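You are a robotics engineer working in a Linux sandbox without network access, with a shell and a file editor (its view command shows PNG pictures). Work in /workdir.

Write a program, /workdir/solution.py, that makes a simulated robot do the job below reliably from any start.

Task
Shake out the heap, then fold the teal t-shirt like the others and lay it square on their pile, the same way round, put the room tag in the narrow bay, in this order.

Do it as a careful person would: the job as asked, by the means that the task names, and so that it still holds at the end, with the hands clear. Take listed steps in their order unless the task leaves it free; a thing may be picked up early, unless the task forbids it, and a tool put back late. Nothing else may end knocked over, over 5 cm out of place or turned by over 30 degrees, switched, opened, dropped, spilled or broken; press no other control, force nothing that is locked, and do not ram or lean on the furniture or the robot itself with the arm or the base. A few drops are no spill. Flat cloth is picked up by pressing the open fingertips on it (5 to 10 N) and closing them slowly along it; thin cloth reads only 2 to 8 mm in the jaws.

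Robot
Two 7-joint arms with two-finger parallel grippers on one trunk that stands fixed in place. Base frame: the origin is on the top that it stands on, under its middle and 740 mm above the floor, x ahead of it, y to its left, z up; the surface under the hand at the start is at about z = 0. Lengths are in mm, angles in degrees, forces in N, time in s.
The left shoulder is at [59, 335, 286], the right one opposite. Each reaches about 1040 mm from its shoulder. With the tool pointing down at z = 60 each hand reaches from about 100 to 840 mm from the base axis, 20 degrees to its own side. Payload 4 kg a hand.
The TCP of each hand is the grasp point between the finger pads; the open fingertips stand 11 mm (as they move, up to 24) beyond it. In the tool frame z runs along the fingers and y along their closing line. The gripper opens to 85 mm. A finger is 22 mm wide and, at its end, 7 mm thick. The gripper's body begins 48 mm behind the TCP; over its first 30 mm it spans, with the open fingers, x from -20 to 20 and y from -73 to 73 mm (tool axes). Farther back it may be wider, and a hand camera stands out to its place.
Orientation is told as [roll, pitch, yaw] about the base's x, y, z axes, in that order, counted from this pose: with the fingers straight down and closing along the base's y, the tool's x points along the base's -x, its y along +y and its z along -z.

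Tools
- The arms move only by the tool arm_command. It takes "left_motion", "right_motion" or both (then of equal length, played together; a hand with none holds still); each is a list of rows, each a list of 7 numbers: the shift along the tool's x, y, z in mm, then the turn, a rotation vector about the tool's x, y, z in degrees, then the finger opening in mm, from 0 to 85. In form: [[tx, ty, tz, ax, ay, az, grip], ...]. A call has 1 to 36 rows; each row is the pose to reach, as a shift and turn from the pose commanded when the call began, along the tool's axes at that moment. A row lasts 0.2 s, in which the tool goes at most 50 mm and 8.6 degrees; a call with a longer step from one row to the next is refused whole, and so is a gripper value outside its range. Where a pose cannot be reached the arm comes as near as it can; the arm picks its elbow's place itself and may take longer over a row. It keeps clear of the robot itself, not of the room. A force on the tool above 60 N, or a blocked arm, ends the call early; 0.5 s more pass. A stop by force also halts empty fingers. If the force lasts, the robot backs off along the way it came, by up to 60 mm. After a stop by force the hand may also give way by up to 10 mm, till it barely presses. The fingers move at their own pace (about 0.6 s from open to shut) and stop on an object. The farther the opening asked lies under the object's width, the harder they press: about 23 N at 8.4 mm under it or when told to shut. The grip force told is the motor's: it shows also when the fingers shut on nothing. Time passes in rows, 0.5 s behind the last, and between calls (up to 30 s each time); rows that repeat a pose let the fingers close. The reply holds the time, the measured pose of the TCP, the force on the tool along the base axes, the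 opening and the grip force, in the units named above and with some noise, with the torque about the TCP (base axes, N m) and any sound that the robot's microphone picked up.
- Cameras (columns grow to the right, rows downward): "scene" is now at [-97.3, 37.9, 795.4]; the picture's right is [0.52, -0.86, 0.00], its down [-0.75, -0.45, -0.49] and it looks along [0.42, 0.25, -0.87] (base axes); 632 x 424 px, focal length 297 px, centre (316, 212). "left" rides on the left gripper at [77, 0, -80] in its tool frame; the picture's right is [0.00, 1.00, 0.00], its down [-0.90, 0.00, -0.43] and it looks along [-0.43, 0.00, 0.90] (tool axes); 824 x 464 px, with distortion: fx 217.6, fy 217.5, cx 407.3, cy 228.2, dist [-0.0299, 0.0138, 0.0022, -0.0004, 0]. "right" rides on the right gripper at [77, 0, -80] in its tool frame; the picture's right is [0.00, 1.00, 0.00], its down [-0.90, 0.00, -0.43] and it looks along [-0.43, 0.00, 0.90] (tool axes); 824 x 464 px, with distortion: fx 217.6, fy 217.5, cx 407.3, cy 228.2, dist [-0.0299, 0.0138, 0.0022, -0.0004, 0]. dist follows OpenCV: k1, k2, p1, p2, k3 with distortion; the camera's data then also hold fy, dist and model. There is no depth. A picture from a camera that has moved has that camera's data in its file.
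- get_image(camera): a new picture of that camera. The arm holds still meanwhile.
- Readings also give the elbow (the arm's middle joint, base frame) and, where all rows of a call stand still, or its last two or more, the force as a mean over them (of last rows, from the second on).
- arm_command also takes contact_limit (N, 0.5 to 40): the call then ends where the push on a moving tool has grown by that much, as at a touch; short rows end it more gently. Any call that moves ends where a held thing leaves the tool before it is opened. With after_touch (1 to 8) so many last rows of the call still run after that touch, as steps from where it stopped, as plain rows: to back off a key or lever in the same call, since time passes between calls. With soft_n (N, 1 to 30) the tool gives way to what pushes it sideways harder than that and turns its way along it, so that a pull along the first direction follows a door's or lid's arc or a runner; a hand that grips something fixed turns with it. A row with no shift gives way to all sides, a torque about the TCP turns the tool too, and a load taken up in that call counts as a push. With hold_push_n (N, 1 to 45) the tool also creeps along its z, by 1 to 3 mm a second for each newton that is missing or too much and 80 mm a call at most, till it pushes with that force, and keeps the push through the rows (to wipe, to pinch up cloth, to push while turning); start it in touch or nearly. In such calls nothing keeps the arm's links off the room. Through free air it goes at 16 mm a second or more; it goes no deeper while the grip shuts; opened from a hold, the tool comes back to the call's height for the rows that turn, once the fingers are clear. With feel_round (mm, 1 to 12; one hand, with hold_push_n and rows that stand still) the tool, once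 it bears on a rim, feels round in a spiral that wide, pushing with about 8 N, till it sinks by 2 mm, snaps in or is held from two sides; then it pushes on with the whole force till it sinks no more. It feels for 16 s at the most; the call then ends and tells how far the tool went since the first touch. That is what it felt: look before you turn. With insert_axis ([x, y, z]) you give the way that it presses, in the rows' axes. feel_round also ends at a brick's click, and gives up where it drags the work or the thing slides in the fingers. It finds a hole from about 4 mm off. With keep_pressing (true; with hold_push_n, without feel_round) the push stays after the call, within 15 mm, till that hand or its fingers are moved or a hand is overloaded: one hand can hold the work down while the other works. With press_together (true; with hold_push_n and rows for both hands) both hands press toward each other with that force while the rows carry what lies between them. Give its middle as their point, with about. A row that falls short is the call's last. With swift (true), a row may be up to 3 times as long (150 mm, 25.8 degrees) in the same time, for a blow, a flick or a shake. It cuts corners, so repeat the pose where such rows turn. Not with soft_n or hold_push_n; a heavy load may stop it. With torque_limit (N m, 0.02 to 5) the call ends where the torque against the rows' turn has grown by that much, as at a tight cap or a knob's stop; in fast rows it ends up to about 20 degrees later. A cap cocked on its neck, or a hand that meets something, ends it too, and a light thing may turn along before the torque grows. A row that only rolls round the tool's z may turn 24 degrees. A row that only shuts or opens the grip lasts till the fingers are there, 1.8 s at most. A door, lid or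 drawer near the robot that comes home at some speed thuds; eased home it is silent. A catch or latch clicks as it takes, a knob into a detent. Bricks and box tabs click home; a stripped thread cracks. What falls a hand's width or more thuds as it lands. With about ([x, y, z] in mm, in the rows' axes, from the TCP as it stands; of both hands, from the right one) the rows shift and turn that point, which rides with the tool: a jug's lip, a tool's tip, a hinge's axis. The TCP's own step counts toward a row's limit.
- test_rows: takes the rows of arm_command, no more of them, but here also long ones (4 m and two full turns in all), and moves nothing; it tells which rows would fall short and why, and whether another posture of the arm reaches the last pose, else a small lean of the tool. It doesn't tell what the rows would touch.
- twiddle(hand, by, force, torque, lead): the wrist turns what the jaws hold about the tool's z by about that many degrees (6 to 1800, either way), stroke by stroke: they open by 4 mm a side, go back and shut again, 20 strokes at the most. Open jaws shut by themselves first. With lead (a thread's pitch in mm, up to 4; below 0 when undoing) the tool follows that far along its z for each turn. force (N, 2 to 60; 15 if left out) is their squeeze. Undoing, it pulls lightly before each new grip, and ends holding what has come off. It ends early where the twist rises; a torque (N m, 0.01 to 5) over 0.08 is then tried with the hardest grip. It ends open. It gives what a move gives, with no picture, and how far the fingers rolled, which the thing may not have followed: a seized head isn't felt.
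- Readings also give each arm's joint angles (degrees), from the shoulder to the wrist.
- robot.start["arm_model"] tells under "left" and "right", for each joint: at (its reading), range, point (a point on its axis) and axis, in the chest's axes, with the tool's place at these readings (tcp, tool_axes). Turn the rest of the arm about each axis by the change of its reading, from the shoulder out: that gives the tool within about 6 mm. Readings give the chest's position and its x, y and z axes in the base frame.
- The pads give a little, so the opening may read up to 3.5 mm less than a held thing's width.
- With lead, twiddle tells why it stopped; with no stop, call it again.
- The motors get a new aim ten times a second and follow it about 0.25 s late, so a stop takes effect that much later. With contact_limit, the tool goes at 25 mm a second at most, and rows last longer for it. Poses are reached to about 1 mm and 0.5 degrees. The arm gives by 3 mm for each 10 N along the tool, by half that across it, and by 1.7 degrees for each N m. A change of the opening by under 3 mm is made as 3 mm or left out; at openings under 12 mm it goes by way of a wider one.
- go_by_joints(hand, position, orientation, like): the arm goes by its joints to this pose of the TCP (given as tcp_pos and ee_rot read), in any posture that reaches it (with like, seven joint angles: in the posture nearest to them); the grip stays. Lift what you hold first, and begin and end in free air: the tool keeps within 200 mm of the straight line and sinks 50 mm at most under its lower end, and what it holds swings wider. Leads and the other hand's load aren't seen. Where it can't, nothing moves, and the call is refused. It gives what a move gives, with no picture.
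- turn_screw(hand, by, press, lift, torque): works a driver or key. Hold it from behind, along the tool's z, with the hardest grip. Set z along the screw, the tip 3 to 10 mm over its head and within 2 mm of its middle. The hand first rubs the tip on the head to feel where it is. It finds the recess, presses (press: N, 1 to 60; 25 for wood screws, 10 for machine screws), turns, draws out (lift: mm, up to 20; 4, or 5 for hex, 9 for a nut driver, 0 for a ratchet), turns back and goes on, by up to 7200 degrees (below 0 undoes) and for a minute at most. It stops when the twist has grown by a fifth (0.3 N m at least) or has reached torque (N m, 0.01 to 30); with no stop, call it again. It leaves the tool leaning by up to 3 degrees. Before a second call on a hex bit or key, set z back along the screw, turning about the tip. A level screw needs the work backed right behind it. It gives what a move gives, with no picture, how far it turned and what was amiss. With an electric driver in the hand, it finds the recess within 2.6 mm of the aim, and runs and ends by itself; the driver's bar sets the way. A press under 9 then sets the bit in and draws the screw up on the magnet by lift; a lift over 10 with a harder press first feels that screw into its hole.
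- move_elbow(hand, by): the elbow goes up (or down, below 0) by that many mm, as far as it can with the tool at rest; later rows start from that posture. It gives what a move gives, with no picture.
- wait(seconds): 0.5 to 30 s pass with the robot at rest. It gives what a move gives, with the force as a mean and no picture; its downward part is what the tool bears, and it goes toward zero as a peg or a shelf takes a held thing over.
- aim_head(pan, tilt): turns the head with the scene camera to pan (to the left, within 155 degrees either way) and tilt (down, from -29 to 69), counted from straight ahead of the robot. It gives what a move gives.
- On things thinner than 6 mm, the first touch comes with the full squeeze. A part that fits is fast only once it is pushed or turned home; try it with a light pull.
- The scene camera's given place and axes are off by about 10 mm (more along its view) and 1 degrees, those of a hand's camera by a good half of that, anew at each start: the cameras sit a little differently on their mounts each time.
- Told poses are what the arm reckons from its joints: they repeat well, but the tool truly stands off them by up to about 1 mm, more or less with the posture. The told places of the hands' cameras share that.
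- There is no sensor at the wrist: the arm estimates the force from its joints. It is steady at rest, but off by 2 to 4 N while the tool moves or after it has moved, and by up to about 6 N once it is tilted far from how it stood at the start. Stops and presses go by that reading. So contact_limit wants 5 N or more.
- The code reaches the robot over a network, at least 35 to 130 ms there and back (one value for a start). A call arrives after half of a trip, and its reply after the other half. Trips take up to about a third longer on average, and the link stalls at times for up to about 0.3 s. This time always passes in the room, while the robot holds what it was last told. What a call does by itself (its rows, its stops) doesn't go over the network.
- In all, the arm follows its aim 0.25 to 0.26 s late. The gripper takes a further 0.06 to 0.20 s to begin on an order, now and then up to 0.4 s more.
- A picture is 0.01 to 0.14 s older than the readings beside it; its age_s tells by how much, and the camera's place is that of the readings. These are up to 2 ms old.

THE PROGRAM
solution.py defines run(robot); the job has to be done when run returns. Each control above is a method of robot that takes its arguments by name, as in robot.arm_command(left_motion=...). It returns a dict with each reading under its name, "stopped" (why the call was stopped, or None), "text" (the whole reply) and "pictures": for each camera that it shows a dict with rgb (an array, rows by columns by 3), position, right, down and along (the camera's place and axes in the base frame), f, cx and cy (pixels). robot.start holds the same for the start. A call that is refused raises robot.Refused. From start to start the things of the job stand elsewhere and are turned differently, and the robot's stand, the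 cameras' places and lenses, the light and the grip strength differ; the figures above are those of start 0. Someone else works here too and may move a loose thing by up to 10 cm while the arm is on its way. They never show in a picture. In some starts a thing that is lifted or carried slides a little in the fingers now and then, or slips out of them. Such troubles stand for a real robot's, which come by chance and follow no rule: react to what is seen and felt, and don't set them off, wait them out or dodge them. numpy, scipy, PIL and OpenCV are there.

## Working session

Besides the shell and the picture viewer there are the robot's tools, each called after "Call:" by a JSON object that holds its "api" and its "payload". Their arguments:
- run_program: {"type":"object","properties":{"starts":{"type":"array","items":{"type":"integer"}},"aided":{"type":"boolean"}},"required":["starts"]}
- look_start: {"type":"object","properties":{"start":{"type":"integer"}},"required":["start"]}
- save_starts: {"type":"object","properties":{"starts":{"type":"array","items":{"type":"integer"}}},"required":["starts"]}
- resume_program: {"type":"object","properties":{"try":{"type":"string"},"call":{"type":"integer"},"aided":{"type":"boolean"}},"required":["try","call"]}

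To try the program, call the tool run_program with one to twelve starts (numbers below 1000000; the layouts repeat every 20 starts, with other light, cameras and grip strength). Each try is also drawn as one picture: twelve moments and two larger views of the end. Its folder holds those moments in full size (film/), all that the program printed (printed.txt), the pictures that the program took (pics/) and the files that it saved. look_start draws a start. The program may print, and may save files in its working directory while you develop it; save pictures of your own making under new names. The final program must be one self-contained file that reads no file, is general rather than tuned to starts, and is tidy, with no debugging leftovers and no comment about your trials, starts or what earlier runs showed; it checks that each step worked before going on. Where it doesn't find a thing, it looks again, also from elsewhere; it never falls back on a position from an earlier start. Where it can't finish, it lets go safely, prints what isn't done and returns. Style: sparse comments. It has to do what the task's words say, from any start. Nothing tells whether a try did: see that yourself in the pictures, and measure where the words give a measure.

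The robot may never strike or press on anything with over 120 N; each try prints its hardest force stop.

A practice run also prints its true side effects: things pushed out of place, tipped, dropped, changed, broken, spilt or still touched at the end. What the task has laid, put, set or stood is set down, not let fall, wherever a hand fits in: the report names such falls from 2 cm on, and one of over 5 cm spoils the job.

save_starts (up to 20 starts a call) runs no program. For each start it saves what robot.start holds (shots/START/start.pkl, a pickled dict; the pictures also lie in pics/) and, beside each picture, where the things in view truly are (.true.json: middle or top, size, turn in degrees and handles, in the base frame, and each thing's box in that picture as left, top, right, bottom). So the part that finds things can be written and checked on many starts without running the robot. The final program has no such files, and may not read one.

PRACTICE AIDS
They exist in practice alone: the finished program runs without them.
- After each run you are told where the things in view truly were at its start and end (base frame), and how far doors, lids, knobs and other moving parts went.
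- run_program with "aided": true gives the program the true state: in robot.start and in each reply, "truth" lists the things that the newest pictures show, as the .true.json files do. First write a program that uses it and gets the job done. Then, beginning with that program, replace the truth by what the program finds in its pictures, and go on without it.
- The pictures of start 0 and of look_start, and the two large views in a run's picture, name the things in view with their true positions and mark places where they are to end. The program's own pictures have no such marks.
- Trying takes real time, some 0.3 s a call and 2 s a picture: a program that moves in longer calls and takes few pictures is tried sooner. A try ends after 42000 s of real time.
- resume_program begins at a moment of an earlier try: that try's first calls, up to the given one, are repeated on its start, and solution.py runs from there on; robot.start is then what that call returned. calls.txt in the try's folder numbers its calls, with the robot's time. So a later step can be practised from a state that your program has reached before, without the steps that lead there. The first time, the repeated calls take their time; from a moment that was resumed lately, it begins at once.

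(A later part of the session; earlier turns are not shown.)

View /workdir/view/m0.png

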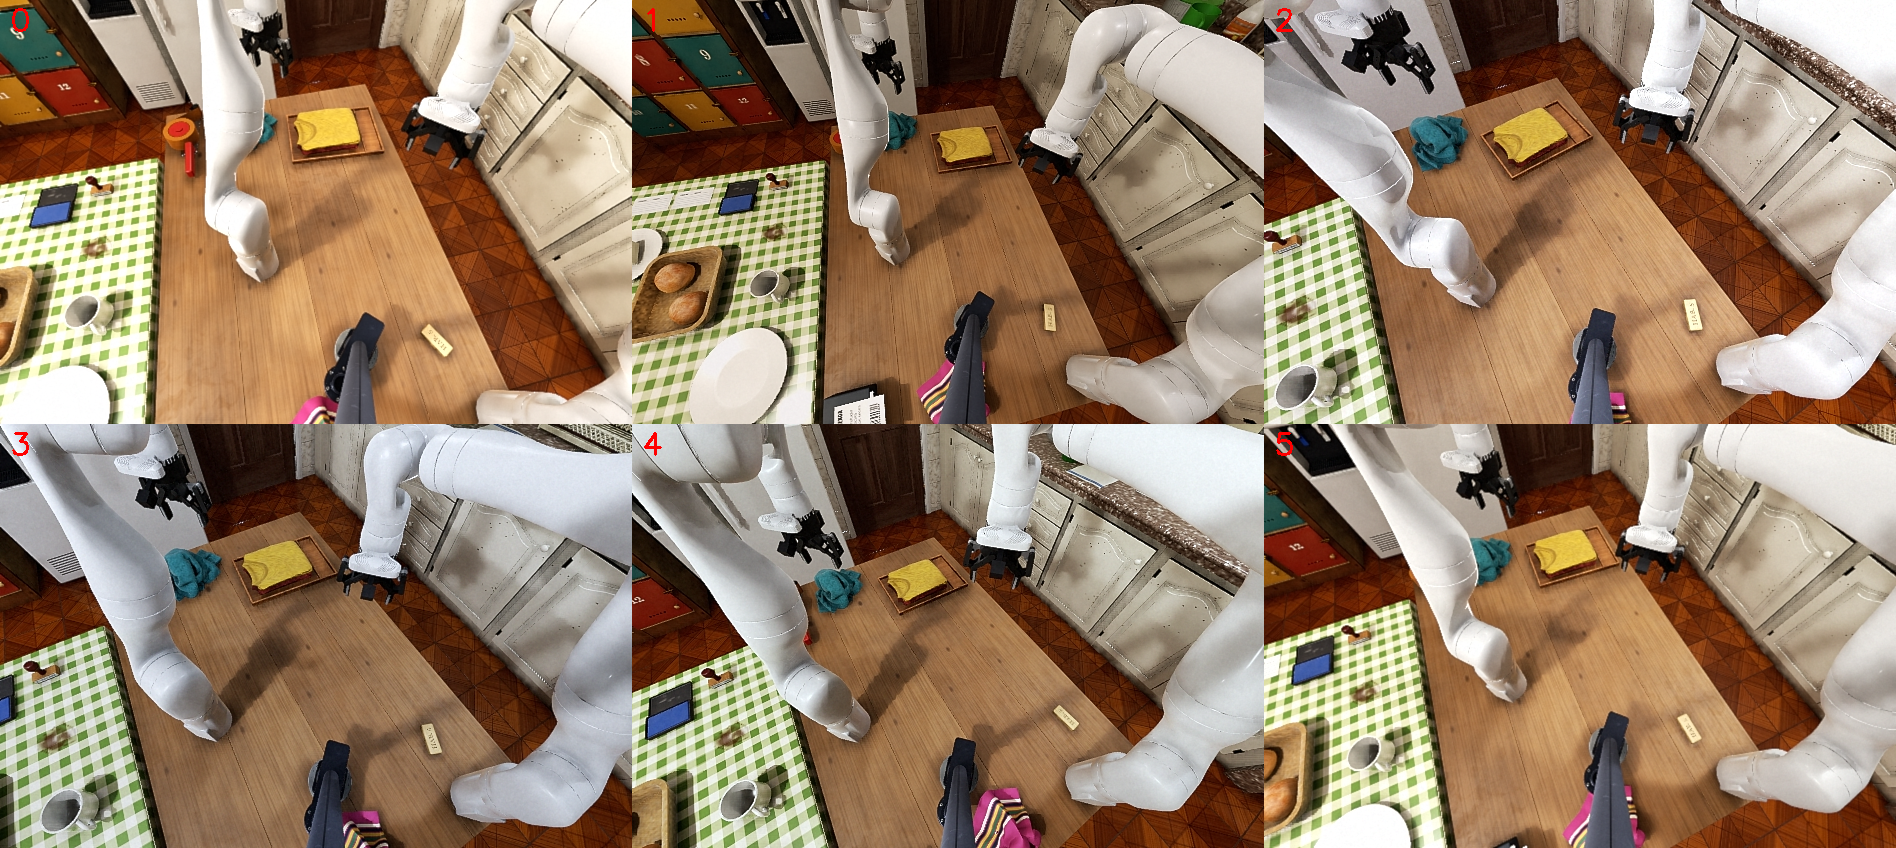

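View /workdir/view/m1.png

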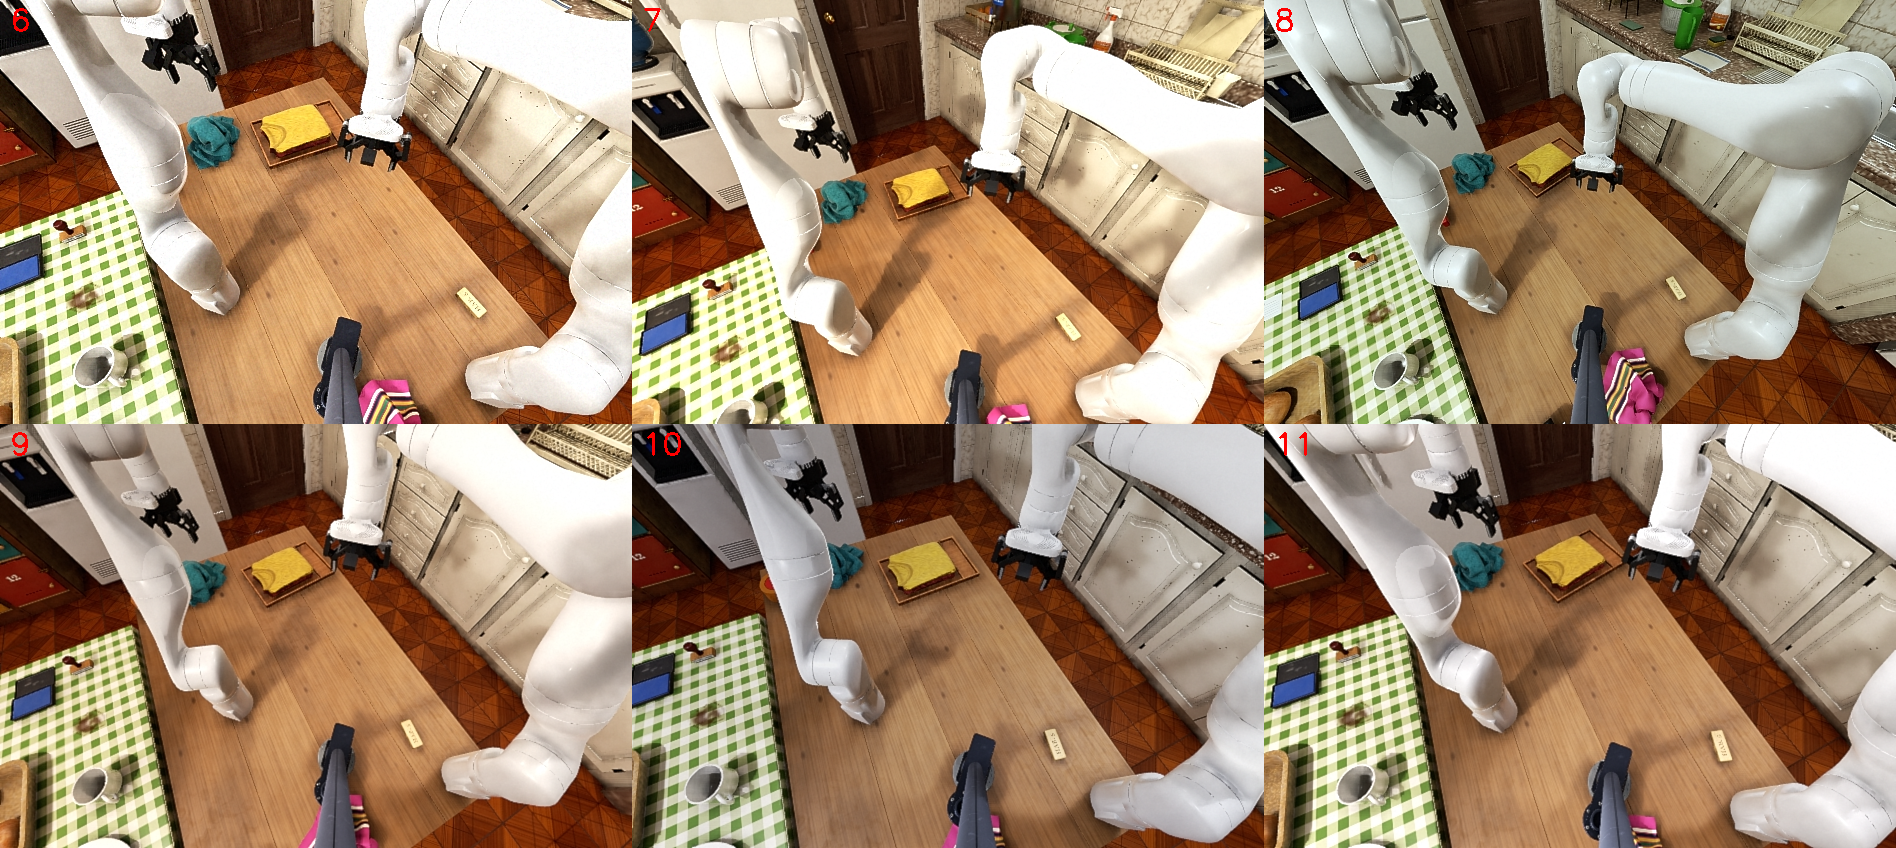

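View /workdir/view/m2.png

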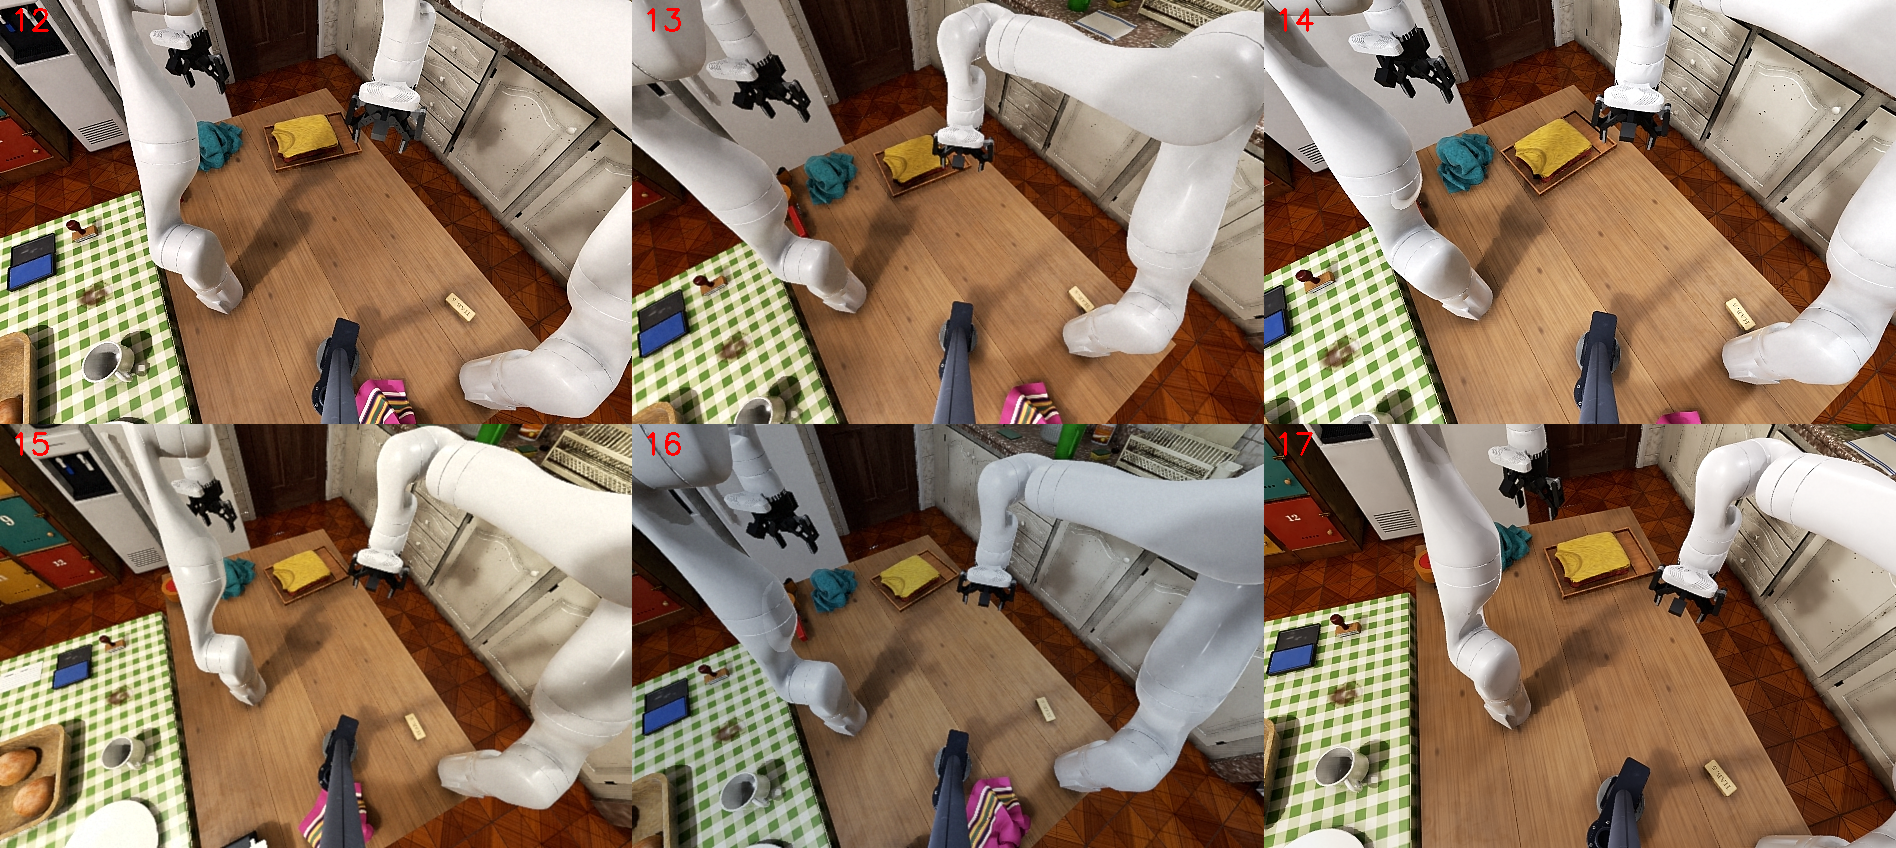

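```bash
cd /workdir; cat > lst.py <<'E'
import pickle,json,glob
for s in range(20):
    d=pickle.load(open(f'shots/{s}/start.pkl','rb'))
    T={}
    for f in glob.glob(f'shots/{s}/pics/*.true.json'):
        for t in json.load(open(f))['things']: T[t['name']]=t
    print('==',s,d['left_tcp_pos'],d['right_tcp_pos'],d['head pan, tilt'],d['chest position'],d['pictures']['scene']['position'],d['pictures']['scene']['f'],d['pictures']['left']['f'])
    for n,t in T.items():
        print('   ',n,{k:v for k,v in t.items() if k not in('name','box','tilt','corners','own_corners','handles','neck')})
E
python3 lst.py
```

```text
== 0 [467.1, 552.7, 292.8] [371.5, 60.5, 329.2] [31.2, 60.7] [-0.0, -0.0, 285.9] [-97.3  37.9 795.4] 297.0 217.6
    teal t-shirt {'centre': [423.0, 682.0, 32.0], 'top_z': 111.0, 'lies_open': 0.2}
    room tag {'centre': [129.0, -157.0, 9.0], 'size': [75.0, 32.0, 17.0], 'yaw': 73.0, 'foot_top_z': [0.0, 17.0]}
    narrow bay {'top': [671.0, 315.0, 6.0], 'size': [212.0, 54.0], 'yaw': 40.0}
    folded yellow t-shirt {'centre': [574.0, 433.0, 37.0], 'size': [189.0, 229.0, 21.0], 'yaw': 41.0, 'foot_top_z': [27.0, 48.0]}
    folded red t-shirt {'centre': [570.0, 440.0, 16.0], 'size': [189.0, 229.0, 21.0], 'yaw': 40.0, 'foot_top_z': [4.0, 28.0]}
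    washing tray {'centre': [589.0, 411.0, 9.0], 'size': [226.0, 320.0, 18.0], 'yaw': 40.0, 'foot_top_z': [0.0, 18.0]}
    red tape gun {'centre': [267.0, 827.0, 29.0], 'size': [307.0, 125.0, 58.0], 'yaw': 45.0, 'foot_top_z': [0.0, 58.0]}
== 1 [439.1, 611.5, 300.0] [373.8, 44.6, 307.9] [32.4, 59.6] [0.0, -0.1, 285.8] [-96.9  40.  796.8] 237.9 217.6
    teal t-shirt {'centre': [498.0, 695.0, 32.0], 'top_z': 111.0, 'lies_open': 0.21}
    room tag {'centre': [144.0, -195.0, 9.0], 'size': [75.0, 32.0, 17.0], 'yaw': 26.0, 'foot_top_z': [0.0, 17.0]}
    narrow bay {'top': [697.0, 267.0, 6.0], 'size': [212.0, 54.0], 'yaw': 44.0}
    red tape gun {'centre': [303.0, 791.0, 29.0], 'size': [307.0, 125.0, 58.0], 'yaw': 45.0, 'foot_top_z': [0.0, 58.0]}
    folded yellow t-shirt {'centre': [592.0, 378.0, 37.0], 'size': [189.0, 229.0, 21.0], 'yaw': 45.0, 'foot_top_z': [27.0, 48.0]}
    folded red t-shirt {'centre': [587.0, 383.0, 16.0], 'size': [189.0, 229.0, 21.0], 'yaw': 43.0, 'foot_top_z': [4.0, 28.0]}
    washing tray {'centre': [609.0, 358.0, 9.0], 'size': [226.0, 320.0, 18.0], 'yaw': 44.0, 'foot_top_z': [0.0, 18.0]}
== 2 [349.3, 520.8, 370.9] [376.2, 6.0, 327.4] [16.3, 59.6] [0.1, -0.0, 285.8] [-88.3  21.  796.8] 304.0 217.6
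    teal t-shirt {'centre': [476.0, 676.0, 32.0], 'top_z': 111.0, 'lies_open': 0.2}
    room tag {'centre': [150.0, -216.0, 9.0], 'size': [75.0, 32.0, 17.0], 'yaw': 20.0, 'foot_top_z': [0.0, 17.0]}
    narrow bay {'top': [700.0, 289.0, 6.0], 'size': [212.0, 54.0], 'yaw': 52.0}
    folded yellow t-shirt {'centre': [581.0, 386.0, 37.0], 'size': [189.0, 229.0, 21.0], 'yaw': 52.0, 'foot_top_z': [27.0, 48.0]}
    folded red t-shirt {'centre': [570.0, 387.0, 16.0], 'size': [189.0, 229.0, 21.0], 'yaw': 51.0, 'foot_top_z': [4.0, 28.0]}
    red tape gun {'centre': [303.0, 791.0, 29.0], 'size': [307.0, 125.0, 58.0], 'yaw': 45.0, 'foot_top_z': [0.0, 58.0]}
== 3 [417.2, 468.4, 348.7] [376.1, 14.6, 265.9] [15.0, 58.6] [-0.0, -0.1, 285.9] [-86.4  19.6 798.2] 297.5 217.6
    teal t-shirt {'centre': [510.0, 636.0, 32.0], 'top_z': 111.0, 'lies_open': 0.21}
    room tag {'centre': [167.0, -228.0, 9.0], 'size': [75.0, 32.0, 17.0], 'yaw': 25.0, 'foot_top_z': [0.0, 17.0]}
    narrow bay {'top': [720.0, 234.0, 6.0], 'size': [212.0, 54.0], 'yaw': 41.0}
    folded yellow t-shirt {'centre': [621.0, 351.0, 37.0], 'size': [189.0, 229.0, 21.0], 'yaw': 42.0, 'foot_top_z': [27.0, 48.0]}
    folded red t-shirt {'centre': [617.0, 357.0, 16.0], 'size': [189.0, 229.0, 21.0], 'yaw': 41.0, 'foot_top_z': [4.0, 28.0]}
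    washing tray {'centre': [636.0, 329.0, 9.0], 'size': [226.0, 320.0, 18.0], 'yaw': 41.0, 'foot_top_z': [0.0, 18.0]}
    red tape gun {'centre': [338.0, 756.0, 29.0], 'size': [307.0, 125.0, 58.0], 'yaw': 45.0, 'foot_top_z': [0.0, 58.0]}
== 4 [398.3, 484.3, 310.1] [375.9, 9.8, 367.0] [14.3, 56.7] [-0.1, -0.1, 285.9] [-83.9  19.5 800.8] 248.9 217.6
    teal t-shirt {'centre': [545.0, 629.0, 32.0], 'top_z': 111.0, 'lies_open': 0.21}
    room tag {'centre': [224.0, -286.0, 9.0], 'size': [75.0, 32.0, 17.0], 'yaw': 52.0, 'foot_top_z': [0.0, 17.0]}
    narrow bay {'top': [766.0, 209.0, 6.0], 'size': [212.0, 54.0], 'yaw': 44.0}
    red tape gun {'centre': [373.0, 720.0, 29.0], 'size': [307.0, 125.0, 58.0], 'yaw': 45.0, 'foot_top_z': [0.0, 58.0]}
    folded yellow t-shirt {'centre': [661.0, 321.0, 37.0], 'size': [189.0, 229.0, 21.0], 'yaw': 45.0, 'foot_top_z': [27.0, 48.0]}
    folded red t-shirt {'centre': [656.0, 325.0, 16.0], 'size': [189.0, 229.0, 21.0], 'yaw': 43.0, 'foot_top_z': [4.0, 28.0]}
== 5 [417.8, 484.1, 325.7] [372.1, 57.1, 295.0] [21.6, 60.7] [-0.0, -0.1, 286.1] [-91.9  26.9 795.4] 267.3 217.6
    teal t-shirt {'centre': [465.0, 664.0, 32.0], 'top_z': 111.0, 'lies_open': 0.21}
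    room tag {'centre': [131.0, -194.0, 9.0], 'size': [75.0, 32.0, 17.0], 'yaw': 46.0, 'foot_top_z': [0.0, 17.0]}
    narrow bay {'top': [703.0, 272.0, 6.0], 'size': [212.0, 54.0], 'yaw': 42.0}
    folded yellow t-shirt {'centre': [603.0, 387.0, 37.0], 'size': [189.0, 229.0, 21.0], 'yaw': 42.0, 'foot_top_z': [27.0, 48.0]}
    folded red t-shirt {'centre': [599.0, 393.0, 16.0], 'size': [189.0, 229.0, 21.0], 'yaw': 41.0, 'foot_top_z': [4.0, 28.0]}
    washing tray {'centre': [619.0, 366.0, 9.0], 'size': [226.0, 320.0, 18.0], 'yaw': 42.0, 'foot_top_z': [0.0, 18.0]}
== 6 [410.4, 474.2, 359.5] [373.4, 46.7, 276.0] [17.6, 57.5] [-0.1, 0.1, 285.8] [-86.   23.4 799.6] 308.8 217.6
    teal t-shirt {'centre': [536.0, 598.0, 32.0], 'top_z': 111.0, 'lies_open': 0.21}
    room tag {'centre': [228.0, -285.0, 9.0], 'size': [75.0, 32.0, 17.0], 'yaw': 51.0, 'foot_top_z': [0.0, 17.0]}
    narrow bay {'top': [757.0, 221.0, 6.0], 'size': [212.0, 54.0], 'yaw': 40.0}
    red tape gun {'centre': [373.0, 720.0, 29.0], 'size': [307.0, 125.0, 58.0], 'yaw': 45.0, 'foot_top_z': [0.0, 58.0]}
    folded yellow t-shirt {'centre': [659.0, 339.0, 37.0], 'size': [189.0, 229.0, 21.0], 'yaw': 41.0, 'foot_top_z': [27.0, 48.0]}
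    folded red t-shirt {'centre': [656.0, 346.0, 16.0], 'size': [189.0, 229.0, 21.0], 'yaw': 40.0, 'foot_top_z': [4.0, 28.0]}
== 7 [457.8, 509.0, 319.5] [375.6, 22.5, 353.6] [12.7, 50.3] [0.0, 0.0, 285.8] [-75.8  19.  809.9] 257.7 217.6
    teal t-shirt {'centre': [532.0, 611.0, 32.0], 'top_z': 111.0, 'lies_open': 0.21}
    room tag {'centre': [221.0, -273.0, 9.0], 'size': [75.0, 32.0, 17.0], 'yaw': 40.0, 'foot_top_z': [0.0, 17.0]}
    narrow bay {'top': [749.0, 190.0, 6.0], 'size': [212.0, 54.0], 'yaw': 37.0}
    red tape gun {'centre': [373.0, 720.0, 29.0], 'size': [307.0, 125.0, 58.0], 'yaw': 45.0, 'foot_top_z': [0.0, 58.0]}
    folded yellow t-shirt {'centre': [660.0, 315.0, 37.0], 'size': [189.0, 229.0, 21.0], 'yaw': 37.0, 'foot_top_z': [27.0, 48.0]}
    folded red t-shirt {'centre': [659.0, 324.0, 16.0], 'size': [189.0, 229.0, 21.0], 'yaw': 36.0, 'foot_top_z': [4.0, 28.0]}
    washing tray {'centre': [674.0, 292.0, 9.0], 'size': [226.0, 320.0, 18.0], 'yaw': 37.0, 'foot_top_z': [0.0, 18.0]}
== 8 [433.3, 535.2, 371.7] [372.5, 53.3, 268.7] [10.8, 56.3] [0.0, -0.1, 285.8] [-82.3  14.8 801.2] 236.1 217.6
    teal t-shirt {'centre': [559.0, 626.0, 32.0], 'top_z': 111.0, 'lies_open': 0.21}
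    room tag {'centre': [202.0, -259.0, 9.0], 'size': [75.0, 32.0, 17.0], 'yaw': 34.0, 'foot_top_z': [0.0, 17.0]}
    narrow bay {'top': [778.0, 225.0, 6.0], 'size': [212.0, 54.0], 'yaw': 53.0}
    red tape gun {'centre': [373.0, 720.0, 29.0], 'size': [307.0, 125.0, 58.0], 'yaw': 45.0, 'foot_top_z': [0.0, 58.0]}
== 9 [427.2, 618.8, 281.5] [368.7, 74.5, 353.0] [16.6, 59.5] [-0.1, 0.0, 285.8] [-88.3  21.4 797. ] 259.4 217.6
    teal t-shirt {'centre': [462.0, 691.0, 32.0], 'top_z': 111.0, 'lies_open': 0.2}
    room tag {'centre': [128.0, -192.0, 9.0], 'size': [75.0, 32.0, 17.0], 'yaw': 37.0, 'foot_top_z': [0.0, 17.0]}
    narrow bay {'top': [722.0, 295.0, 6.0], 'size': [212.0, 54.0], 'yaw': 51.0}
    red tape gun {'centre': [303.0, 791.0, 29.0], 'size': [307.0, 125.0, 58.0], 'yaw': 45.0, 'foot_top_z': [0.0, 58.0]}
    folded yellow t-shirt {'centre': [605.0, 394.0, 37.0], 'size': [189.0, 229.0, 21.0], 'yaw': 51.0, 'foot_top_z': [27.0, 48.0]}
    folded red t-shirt {'centre': [594.0, 395.0, 16.0], 'size': [189.0, 229.0, 21.0], 'yaw': 50.0, 'foot_top_z': [4.0, 28.0]}
    washing tray {'centre': [624.0, 375.0, 9.0], 'size': [226.0, 320.0, 18.0], 'yaw': 51.0, 'foot_top_z': [0.0, 18.0]}
== 10 [444.2, 607.6, 293.7] [374.4, 32.5, 320.7] [21.5, 59.3] [-0.1, -0.1, 285.9] [-90.1  27.6 797.2] 284.4 217.6
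    teal t-shirt {'centre': [480.0, 705.0, 32.0], 'top_z': 111.0, 'lies_open': 0.21}
    room tag {'centre': [142.0, -180.0, 9.0], 'size': [75.0, 32.0, 17.0], 'yaw': 33.0, 'foot_top_z': [0.0, 17.0]}
    narrow bay {'top': [694.0, 290.0, 6.0], 'size': [212.0, 54.0], 'yaw': 47.0}
    red tape gun {'centre': [303.0, 791.0, 29.0], 'size': [307.0, 125.0, 58.0], 'yaw': 45.0, 'foot_top_z': [0.0, 58.0]}
    folded yellow t-shirt {'centre': [584.0, 397.0, 37.0], 'size': [189.0, 229.0, 21.0], 'yaw': 47.0, 'foot_top_z': [27.0, 48.0]}
    folded red t-shirt {'centre': [575.0, 401.0, 16.0], 'size': [189.0, 229.0, 21.0], 'yaw': 46.0, 'foot_top_z': [4.0, 28.0]}
    washing tray {'centre': [602.0, 377.0, 9.0], 'size': [226.0, 320.0, 18.0], 'yaw': 47.0, 'foot_top_z': [0.0, 18.0]}
== 11 [384.2, 495.4, 328.0] [373.4, 44.9, 327.7] [20.7, 58.6] [0.1, 0.0, 285.8] [-88.8  26.8 798. ] 293.6 217.6
    teal t-shirt {'centre': [509.0, 675.0, 32.0], 'top_z': 111.0, 'lies_open': 0.21}
    room tag {'centre': [185.0, -243.0, 9.0], 'size': [75.0, 32.0, 17.0], 'yaw': 27.0, 'foot_top_z': [0.0, 17.0]}
    narrow bay {'top': [768.0, 278.0, 6.0], 'size': [212.0, 54.0], 'yaw': 58.0}
    folded yellow t-shirt {'centre': [639.0, 360.0, 37.0], 'size': [189.0, 229.0, 21.0], 'yaw': 59.0, 'foot_top_z': [27.0, 48.0]}
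    red tape gun {'centre': [338.0, 756.0, 29.0], 'size': [307.0, 125.0, 58.0], 'yaw': 45.0, 'foot_top_z': [0.0, 58.0]}
    folded red t-shirt {'centre': [627.0, 359.0, 16.0], 'size': [189.0, 229.0, 21.0], 'yaw': 58.0, 'foot_top_z': [4.0, 28.0]}
== 12 [492.0, 526.8, 309.0] [374.2, 41.0, 363.0] [17.8, 57.8] [0.0, -0.2, 285.9] [-86.5  23.5 799.3] 295.8 217.6
    teal t-shirt {'centre': [532.0, 620.0, 32.0], 'top_z': 111.0, 'lies_open': 0.21}
    room tag {'centre': [220.0, -271.0, 9.0], 'size': [75.0, 32.0, 17.0], 'yaw': 58.0, 'foot_top_z': [0.0, 17.0]}
    narrow bay {'top': [753.0, 194.0, 6.0], 'size': [212.0, 54.0], 'yaw': 35.0}
    red tape gun {'centre': [373.0, 720.0, 29.0], 'size': [307.0, 125.0, 58.0], 'yaw': 45.0, 'foot_top_z': [0.0, 58.0]}
    folded yellow t-shirt {'centre': [667.0, 320.0, 37.0], 'size': [189.0, 229.0, 21.0], 'yaw': 36.0, 'foot_top_z': [27.0, 48.0]}
    folded red t-shirt {'centre': [666.0, 329.0, 16.0], 'size': [189.0, 229.0, 21.0], 'yaw': 34.0, 'foot_top_z': [4.0, 28.0]}
    washing tray {'centre': [680.0, 297.0, 9.0], 'size': [226.0, 320.0, 18.0], 'yaw': 35.0, 'foot_top_z': [0.0, 18.0]}
== 13 [386.5, 494.0, 367.6] [372.0, 53.6, 282.5] [10.6, 59.1] [-0.1, 0.2, 285.7] [-85.8  13.9 797.5] 271.6 217.6
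    teal t-shirt {'centre': [459.0, 553.0, 32.0], 'top_z': 111.0, 'lies_open': 0.21}
    room tag {'centre': [161.0, -336.0, 9.0], 'size': [75.0, 32.0, 17.0], 'yaw': 43.0, 'foot_top_z': [0.0, 17.0]}
    narrow bay {'top': [675.0, 133.0, 6.0], 'size': [212.0, 54.0], 'yaw': 36.0}
    folded yellow t-shirt {'centre': [587.0, 258.0, 37.0], 'size': [189.0, 229.0, 21.0], 'yaw': 37.0, 'foot_top_z': [27.0, 48.0]}
    red tape gun {'centre': [303.0, 650.0, 29.0], 'size': [307.0, 125.0, 58.0], 'yaw': 45.0, 'foot_top_z': [0.0, 58.0]}
    folded red t-shirt {'centre': [587.0, 267.0, 16.0], 'size': [189.0, 229.0, 21.0], 'yaw': 35.0, 'foot_top_z': [4.0, 28.0]}
    washing tray {'centre': [601.0, 235.0, 9.0], 'size': [226.0, 320.0, 18.0], 'yaw': 36.0, 'foot_top_z': [0.0, 18.0]}
== 14 [410.3, 474.4, 332.5] [375.0, 20.0, 319.7] [12.0, 59.5] [-0.1, 0.0, 285.7] [-86.7  15.5 797. ] 306.6 217.6
    teal t-shirt {'centre': [472.0, 527.0, 32.0], 'top_z': 111.0, 'lies_open': 0.2}
    room tag {'centre': [160.0, -325.0, 9.0], 'size': [75.0, 32.0, 17.0], 'yaw': 39.0, 'foot_top_z': [0.0, 17.0]}
    narrow bay {'top': [690.0, 161.0, 6.0], 'size': [212.0, 54.0], 'yaw': 51.0}
    red tape gun {'centre': [303.0, 650.0, 29.0], 'size': [307.0, 125.0, 58.0], 'yaw': 45.0, 'foot_top_z': [0.0, 58.0]}
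    folded yellow t-shirt {'centre': [572.0, 258.0, 37.0], 'size': [189.0, 229.0, 21.0], 'yaw': 52.0, 'foot_top_z': [27.0, 48.0]}
    folded red t-shirt {'centre': [560.0, 260.0, 16.0], 'size': [189.0, 229.0, 21.0], 'yaw': 51.0, 'foot_top_z': [4.0, 28.0]}
    washing tray {'centre': [591.0, 240.0, 9.0], 'size': [226.0, 320.0, 18.0], 'yaw': 51.0, 'foot_top_z': [0.0, 18.0]}
== 15 [456.5, 598.1, 293.7] [372.6, 54.8, 298.8] [21.5, 60.1] [-0.0, -0.1, 285.7] [-91.1  27.1 796.2] 241.2 217.6
    teal t-shirt {'centre': [464.0, 656.0, 32.0], 'top_z': 111.0, 'lies_open': 0.21}
    room tag {'centre': [143.0, -198.0, 9.0], 'size': [75.0, 32.0, 17.0], 'yaw': 42.0, 'foot_top_z': [0.0, 17.0]}
    narrow bay {'top': [714.0, 287.0, 6.0], 'size': [212.0, 54.0], 'yaw': 51.0}
    folded yellow t-shirt {'centre': [596.0, 385.0, 37.0], 'size': [189.0, 229.0, 21.0], 'yaw': 52.0, 'foot_top_z': [27.0, 48.0]}
    red tape gun {'centre': [303.0, 791.0, 29.0], 'size': [307.0, 125.0, 58.0], 'yaw': 45.0, 'foot_top_z': [0.0, 58.0]}
    folded red t-shirt {'centre': [585.0, 387.0, 16.0], 'size': [189.0, 229.0, 21.0], 'yaw': 50.0, 'foot_top_z': [4.0, 28.0]}
    washing tray {'centre': [615.0, 367.0, 9.0], 'size': [226.0, 320.0, 18.0], 'yaw': 51.0, 'foot_top_z': [0.0, 18.0]}
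== 16 [389.2, 522.1, 352.7] [376.1, 4.8, 277.4] [12.6, 56.5] [0.2, 0.2, 285.8] [-83.   17.2 801. ] 251.8 217.6
    teal t-shirt {'centre': [534.0, 619.0, 32.0], 'top_z': 111.0, 'lies_open': 0.2}
    room tag {'centre': [220.0, -255.0, 9.0], 'size': [75.0, 32.0, 17.0], 'yaw': 29.0, 'foot_top_z': [0.0, 17.0]}
    narrow bay {'top': [788.0, 236.0, 6.0], 'size': [212.0, 54.0], 'yaw': 54.0}
    red tape gun {'centre': [373.0, 720.0, 29.0], 'size': [307.0, 125.0, 58.0], 'yaw': 45.0, 'foot_top_z': [0.0, 58.0]}
== 17 [432.1, 460.6, 307.3] [371.2, 61.7, 242.1] [29.9, 58.4] [-0.1, -0.2, 285.6] [-93.9  38.1 798.3] 325.8 217.6
    teal t-shirt {'centre': [496.0, 696.0, 32.0], 'top_z': 111.0, 'lies_open': 0.21}
    room tag {'centre': [156.0, -178.0, 9.0], 'size': [75.0, 32.0, 17.0], 'yaw': 61.0, 'foot_top_z': [0.0, 17.0]}
    narrow bay {'top': [713.0, 292.0, 6.0], 'size': [212.0, 54.0], 'yaw': 49.0}
    folded yellow t-shirt {'centre': [600.0, 395.0, 37.0], 'size': [189.0, 229.0, 21.0], 'yaw': 49.0, 'foot_top_z': [27.0, 48.0]}
    folded red t-shirt {'centre': [590.0, 398.0, 16.0], 'size': [189.0, 229.0, 21.0], 'yaw': 48.0, 'foot_top_z': [4.0, 28.0]}
    washing tray {'centre': [618.0, 376.0, 9.0], 'size': [226.0, 320.0, 18.0], 'yaw': 49.0, 'foot_top_z': [0.0, 18.0]}
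== 18 [426.7, 460.1, 266.5] [375.9, 7.7, 354.9] [20.6, 59.4] [-0.0, 0.0, 285.9] [-89.8  26.4 797.1] 327.9 217.6
    teal t-shirt {'centre': [520.0, 657.0, 32.0], 'top_z': 111.0, 'lies_open': 0.2}
    room tag {'centre': [168.0, -237.0, 9.0], 'size': [75.0, 32.0, 17.0], 'yaw': 64.0, 'foot_top_z': [0.0, 17.0]}
    narrow bay {'top': [757.0, 273.0, 6.0], 'size': [212.0, 54.0], 'yaw': 52.0}
    folded yellow t-shirt {'centre': [637.0, 369.0, 37.0], 'size': [189.0, 229.0, 21.0], 'yaw': 53.0, 'foot_top_z': [27.0, 48.0]}
    folded red t-shirt {'centre': [625.0, 370.0, 16.0], 'size': [189.0, 229.0, 21.0], 'yaw': 51.0, 'foot_top_z': [4.0, 28.0]}
    washing tray {'centre': [657.0, 351.0, 9.0], 'size': [226.0, 320.0, 18.0], 'yaw': 52.0, 'foot_top_z': [0.0, 18.0]}
    red tape gun {'centre': [338.0, 756.0, 29.0], 'size': [307.0, 125.0, 58.0], 'yaw': 45.0, 'foot_top_z': [0.0, 58.0]}
== 19 [407.0, 632.8, 299.7] [372.9, 51.2, 296.0] [22.5, 60.1] [0.0, -0.2, 285.8] [-91.7  28.3 796.1] 259.2 217.6
    teal t-shirt {'centre': [471.0, 701.0, 32.0], 'top_z': 111.0, 'lies_open': 0.2}
    room tag {'centre': [128.0, -195.0, 9.0], 'size': [75.0, 32.0, 17.0], 'yaw': 31.0, 'foot_top_z': [0.0, 17.0]}
    narrow bay {'top': [681.0, 290.0, 6.0], 'size': [212.0, 54.0], 'yaw': 46.0}
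    red tape gun {'centre': [303.0, 791.0, 29.0], 'size': [307.0, 125.0, 58.0], 'yaw': 45.0, 'foot_top_z': [0.0, 58.0]}
    folded yellow t-shirt {'centre': [572.0, 397.0, 37.0], 'size': [189.0, 229.0, 21.0], 'yaw': 47.0, 'foot_top_z': [27.0, 48.0]}
    folded red t-shirt {'centre': [564.0, 402.0, 16.0], 'size': [189.0, 229.0, 21.0], 'yaw': 46.0, 'foot_top_z': [4.0, 28.0]}
    washing tray {'centre': [590.0, 377.0, 9.0], 'size': [226.0, 320.0, 18.0], 'yaw': 46.0, 'foot_top_z': [0.0, 18.0]}
```

```bash
cd /workdir; cat > geo.py <<'E'
import numpy as np, cv2
def project(p,P):
    P=np.asarray(P,float); d=P-p['position']
    x=d@p['right']; y=d@p['down']; z=d@p['along']
    z=np.where(z<1,np.nan,z)
    x=x/z;y=y/z
    if 'dist' in p:
        k1,k2,p1,p2,k3=p['dist']; r2=x*x+y*y
        q=1+k1*r2+k2*r2*r2+k3*r2**3
        x,y=x*q+2*p1*x*y+p2*(r2+2*x*x), y*q+p1*(r2+2*y*y)+2*p2*x*y
    return np.stack([p['cx']+p['f']*x,p['cy']+p.get('fy',p['f'])*y],-1)
def ortho(p,x0,x1,y0,y1,z=0,s=1.0):
    xs=np.arange(x1,x0,-s); ys=np.arange(y1,y0,-s)
    X,Y=np.meshgrid(xs,ys,indexing='ij')
    uv=np.nan_to_num(project(p,np.stack([X,Y,X*0+z],-1)),nan=-1).astype(np.float32)
    return cv2.remap(p['rgb'],uv[...,0],uv[...,1],cv2.INTER_CUBIC)
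E
python3 - <<'E'
import pickle,cv2,numpy as np,json
from geo import *
ims=[]
for s in range(20):
    d=pickle.load(open(f'shots/{s}/start.pkl','rb'))
    t=[t for t in json.load(open(f'shots/{s}/pics/000_left.true.json'))['things'] if 'teal' in t['name']][0]
    c=t['centre']
    im=ortho(d['pictures']['left'],c[0]-180,c[0]+180,c[1]-180,c[1]+180,40)[:,:,::-1].copy()
    for i,q in enumerate(t['own_corners']+[t['neck']]):
        cv2.putText(im,'0123N'[i],(int(c[1]+180-q[1]),int(c[0]+180-q[0])),0,0.6,(0,0,255),2)
    cv2.putText(im,str(s),(10,30),0,1,(0,0,255),2)
    ims.append(im)
cv2.imwrite('view/heaps.png',np.vstack([np.hstack(ims[i*5:i*5+5]) for i in range(4)]))
ims=[]
for s in (1,8,13):
    d=pickle.load(open(f'shots/{s}/start.pkl','rb'))
    im=ortho(d['pictures']['scene'],-500,1100,-700,1100,0,3)[:,:,::-1].copy()
    for g in range(-600,1100,200):
        cv2.line(im,(0,int((1100-g)/3)),(600,int((1100-g)/3)),(255,0,0),1);cv2.putText(im,str(g),(0,int((1100-g)/3)),0,0.4,(0,255,255),1)
        cv2.line(im,(int((1100-g)/3),0),(int((1100-g)/3),600),(255,0,0),1);cv2.putText(im,str(g),(int((1100-g)/3),12),0,0.4,(0,255,255),1)
    ims.append(im)
cv2.imwrite('view/top.png',np.hstack(ims))
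E
```

```text
(no output)
```

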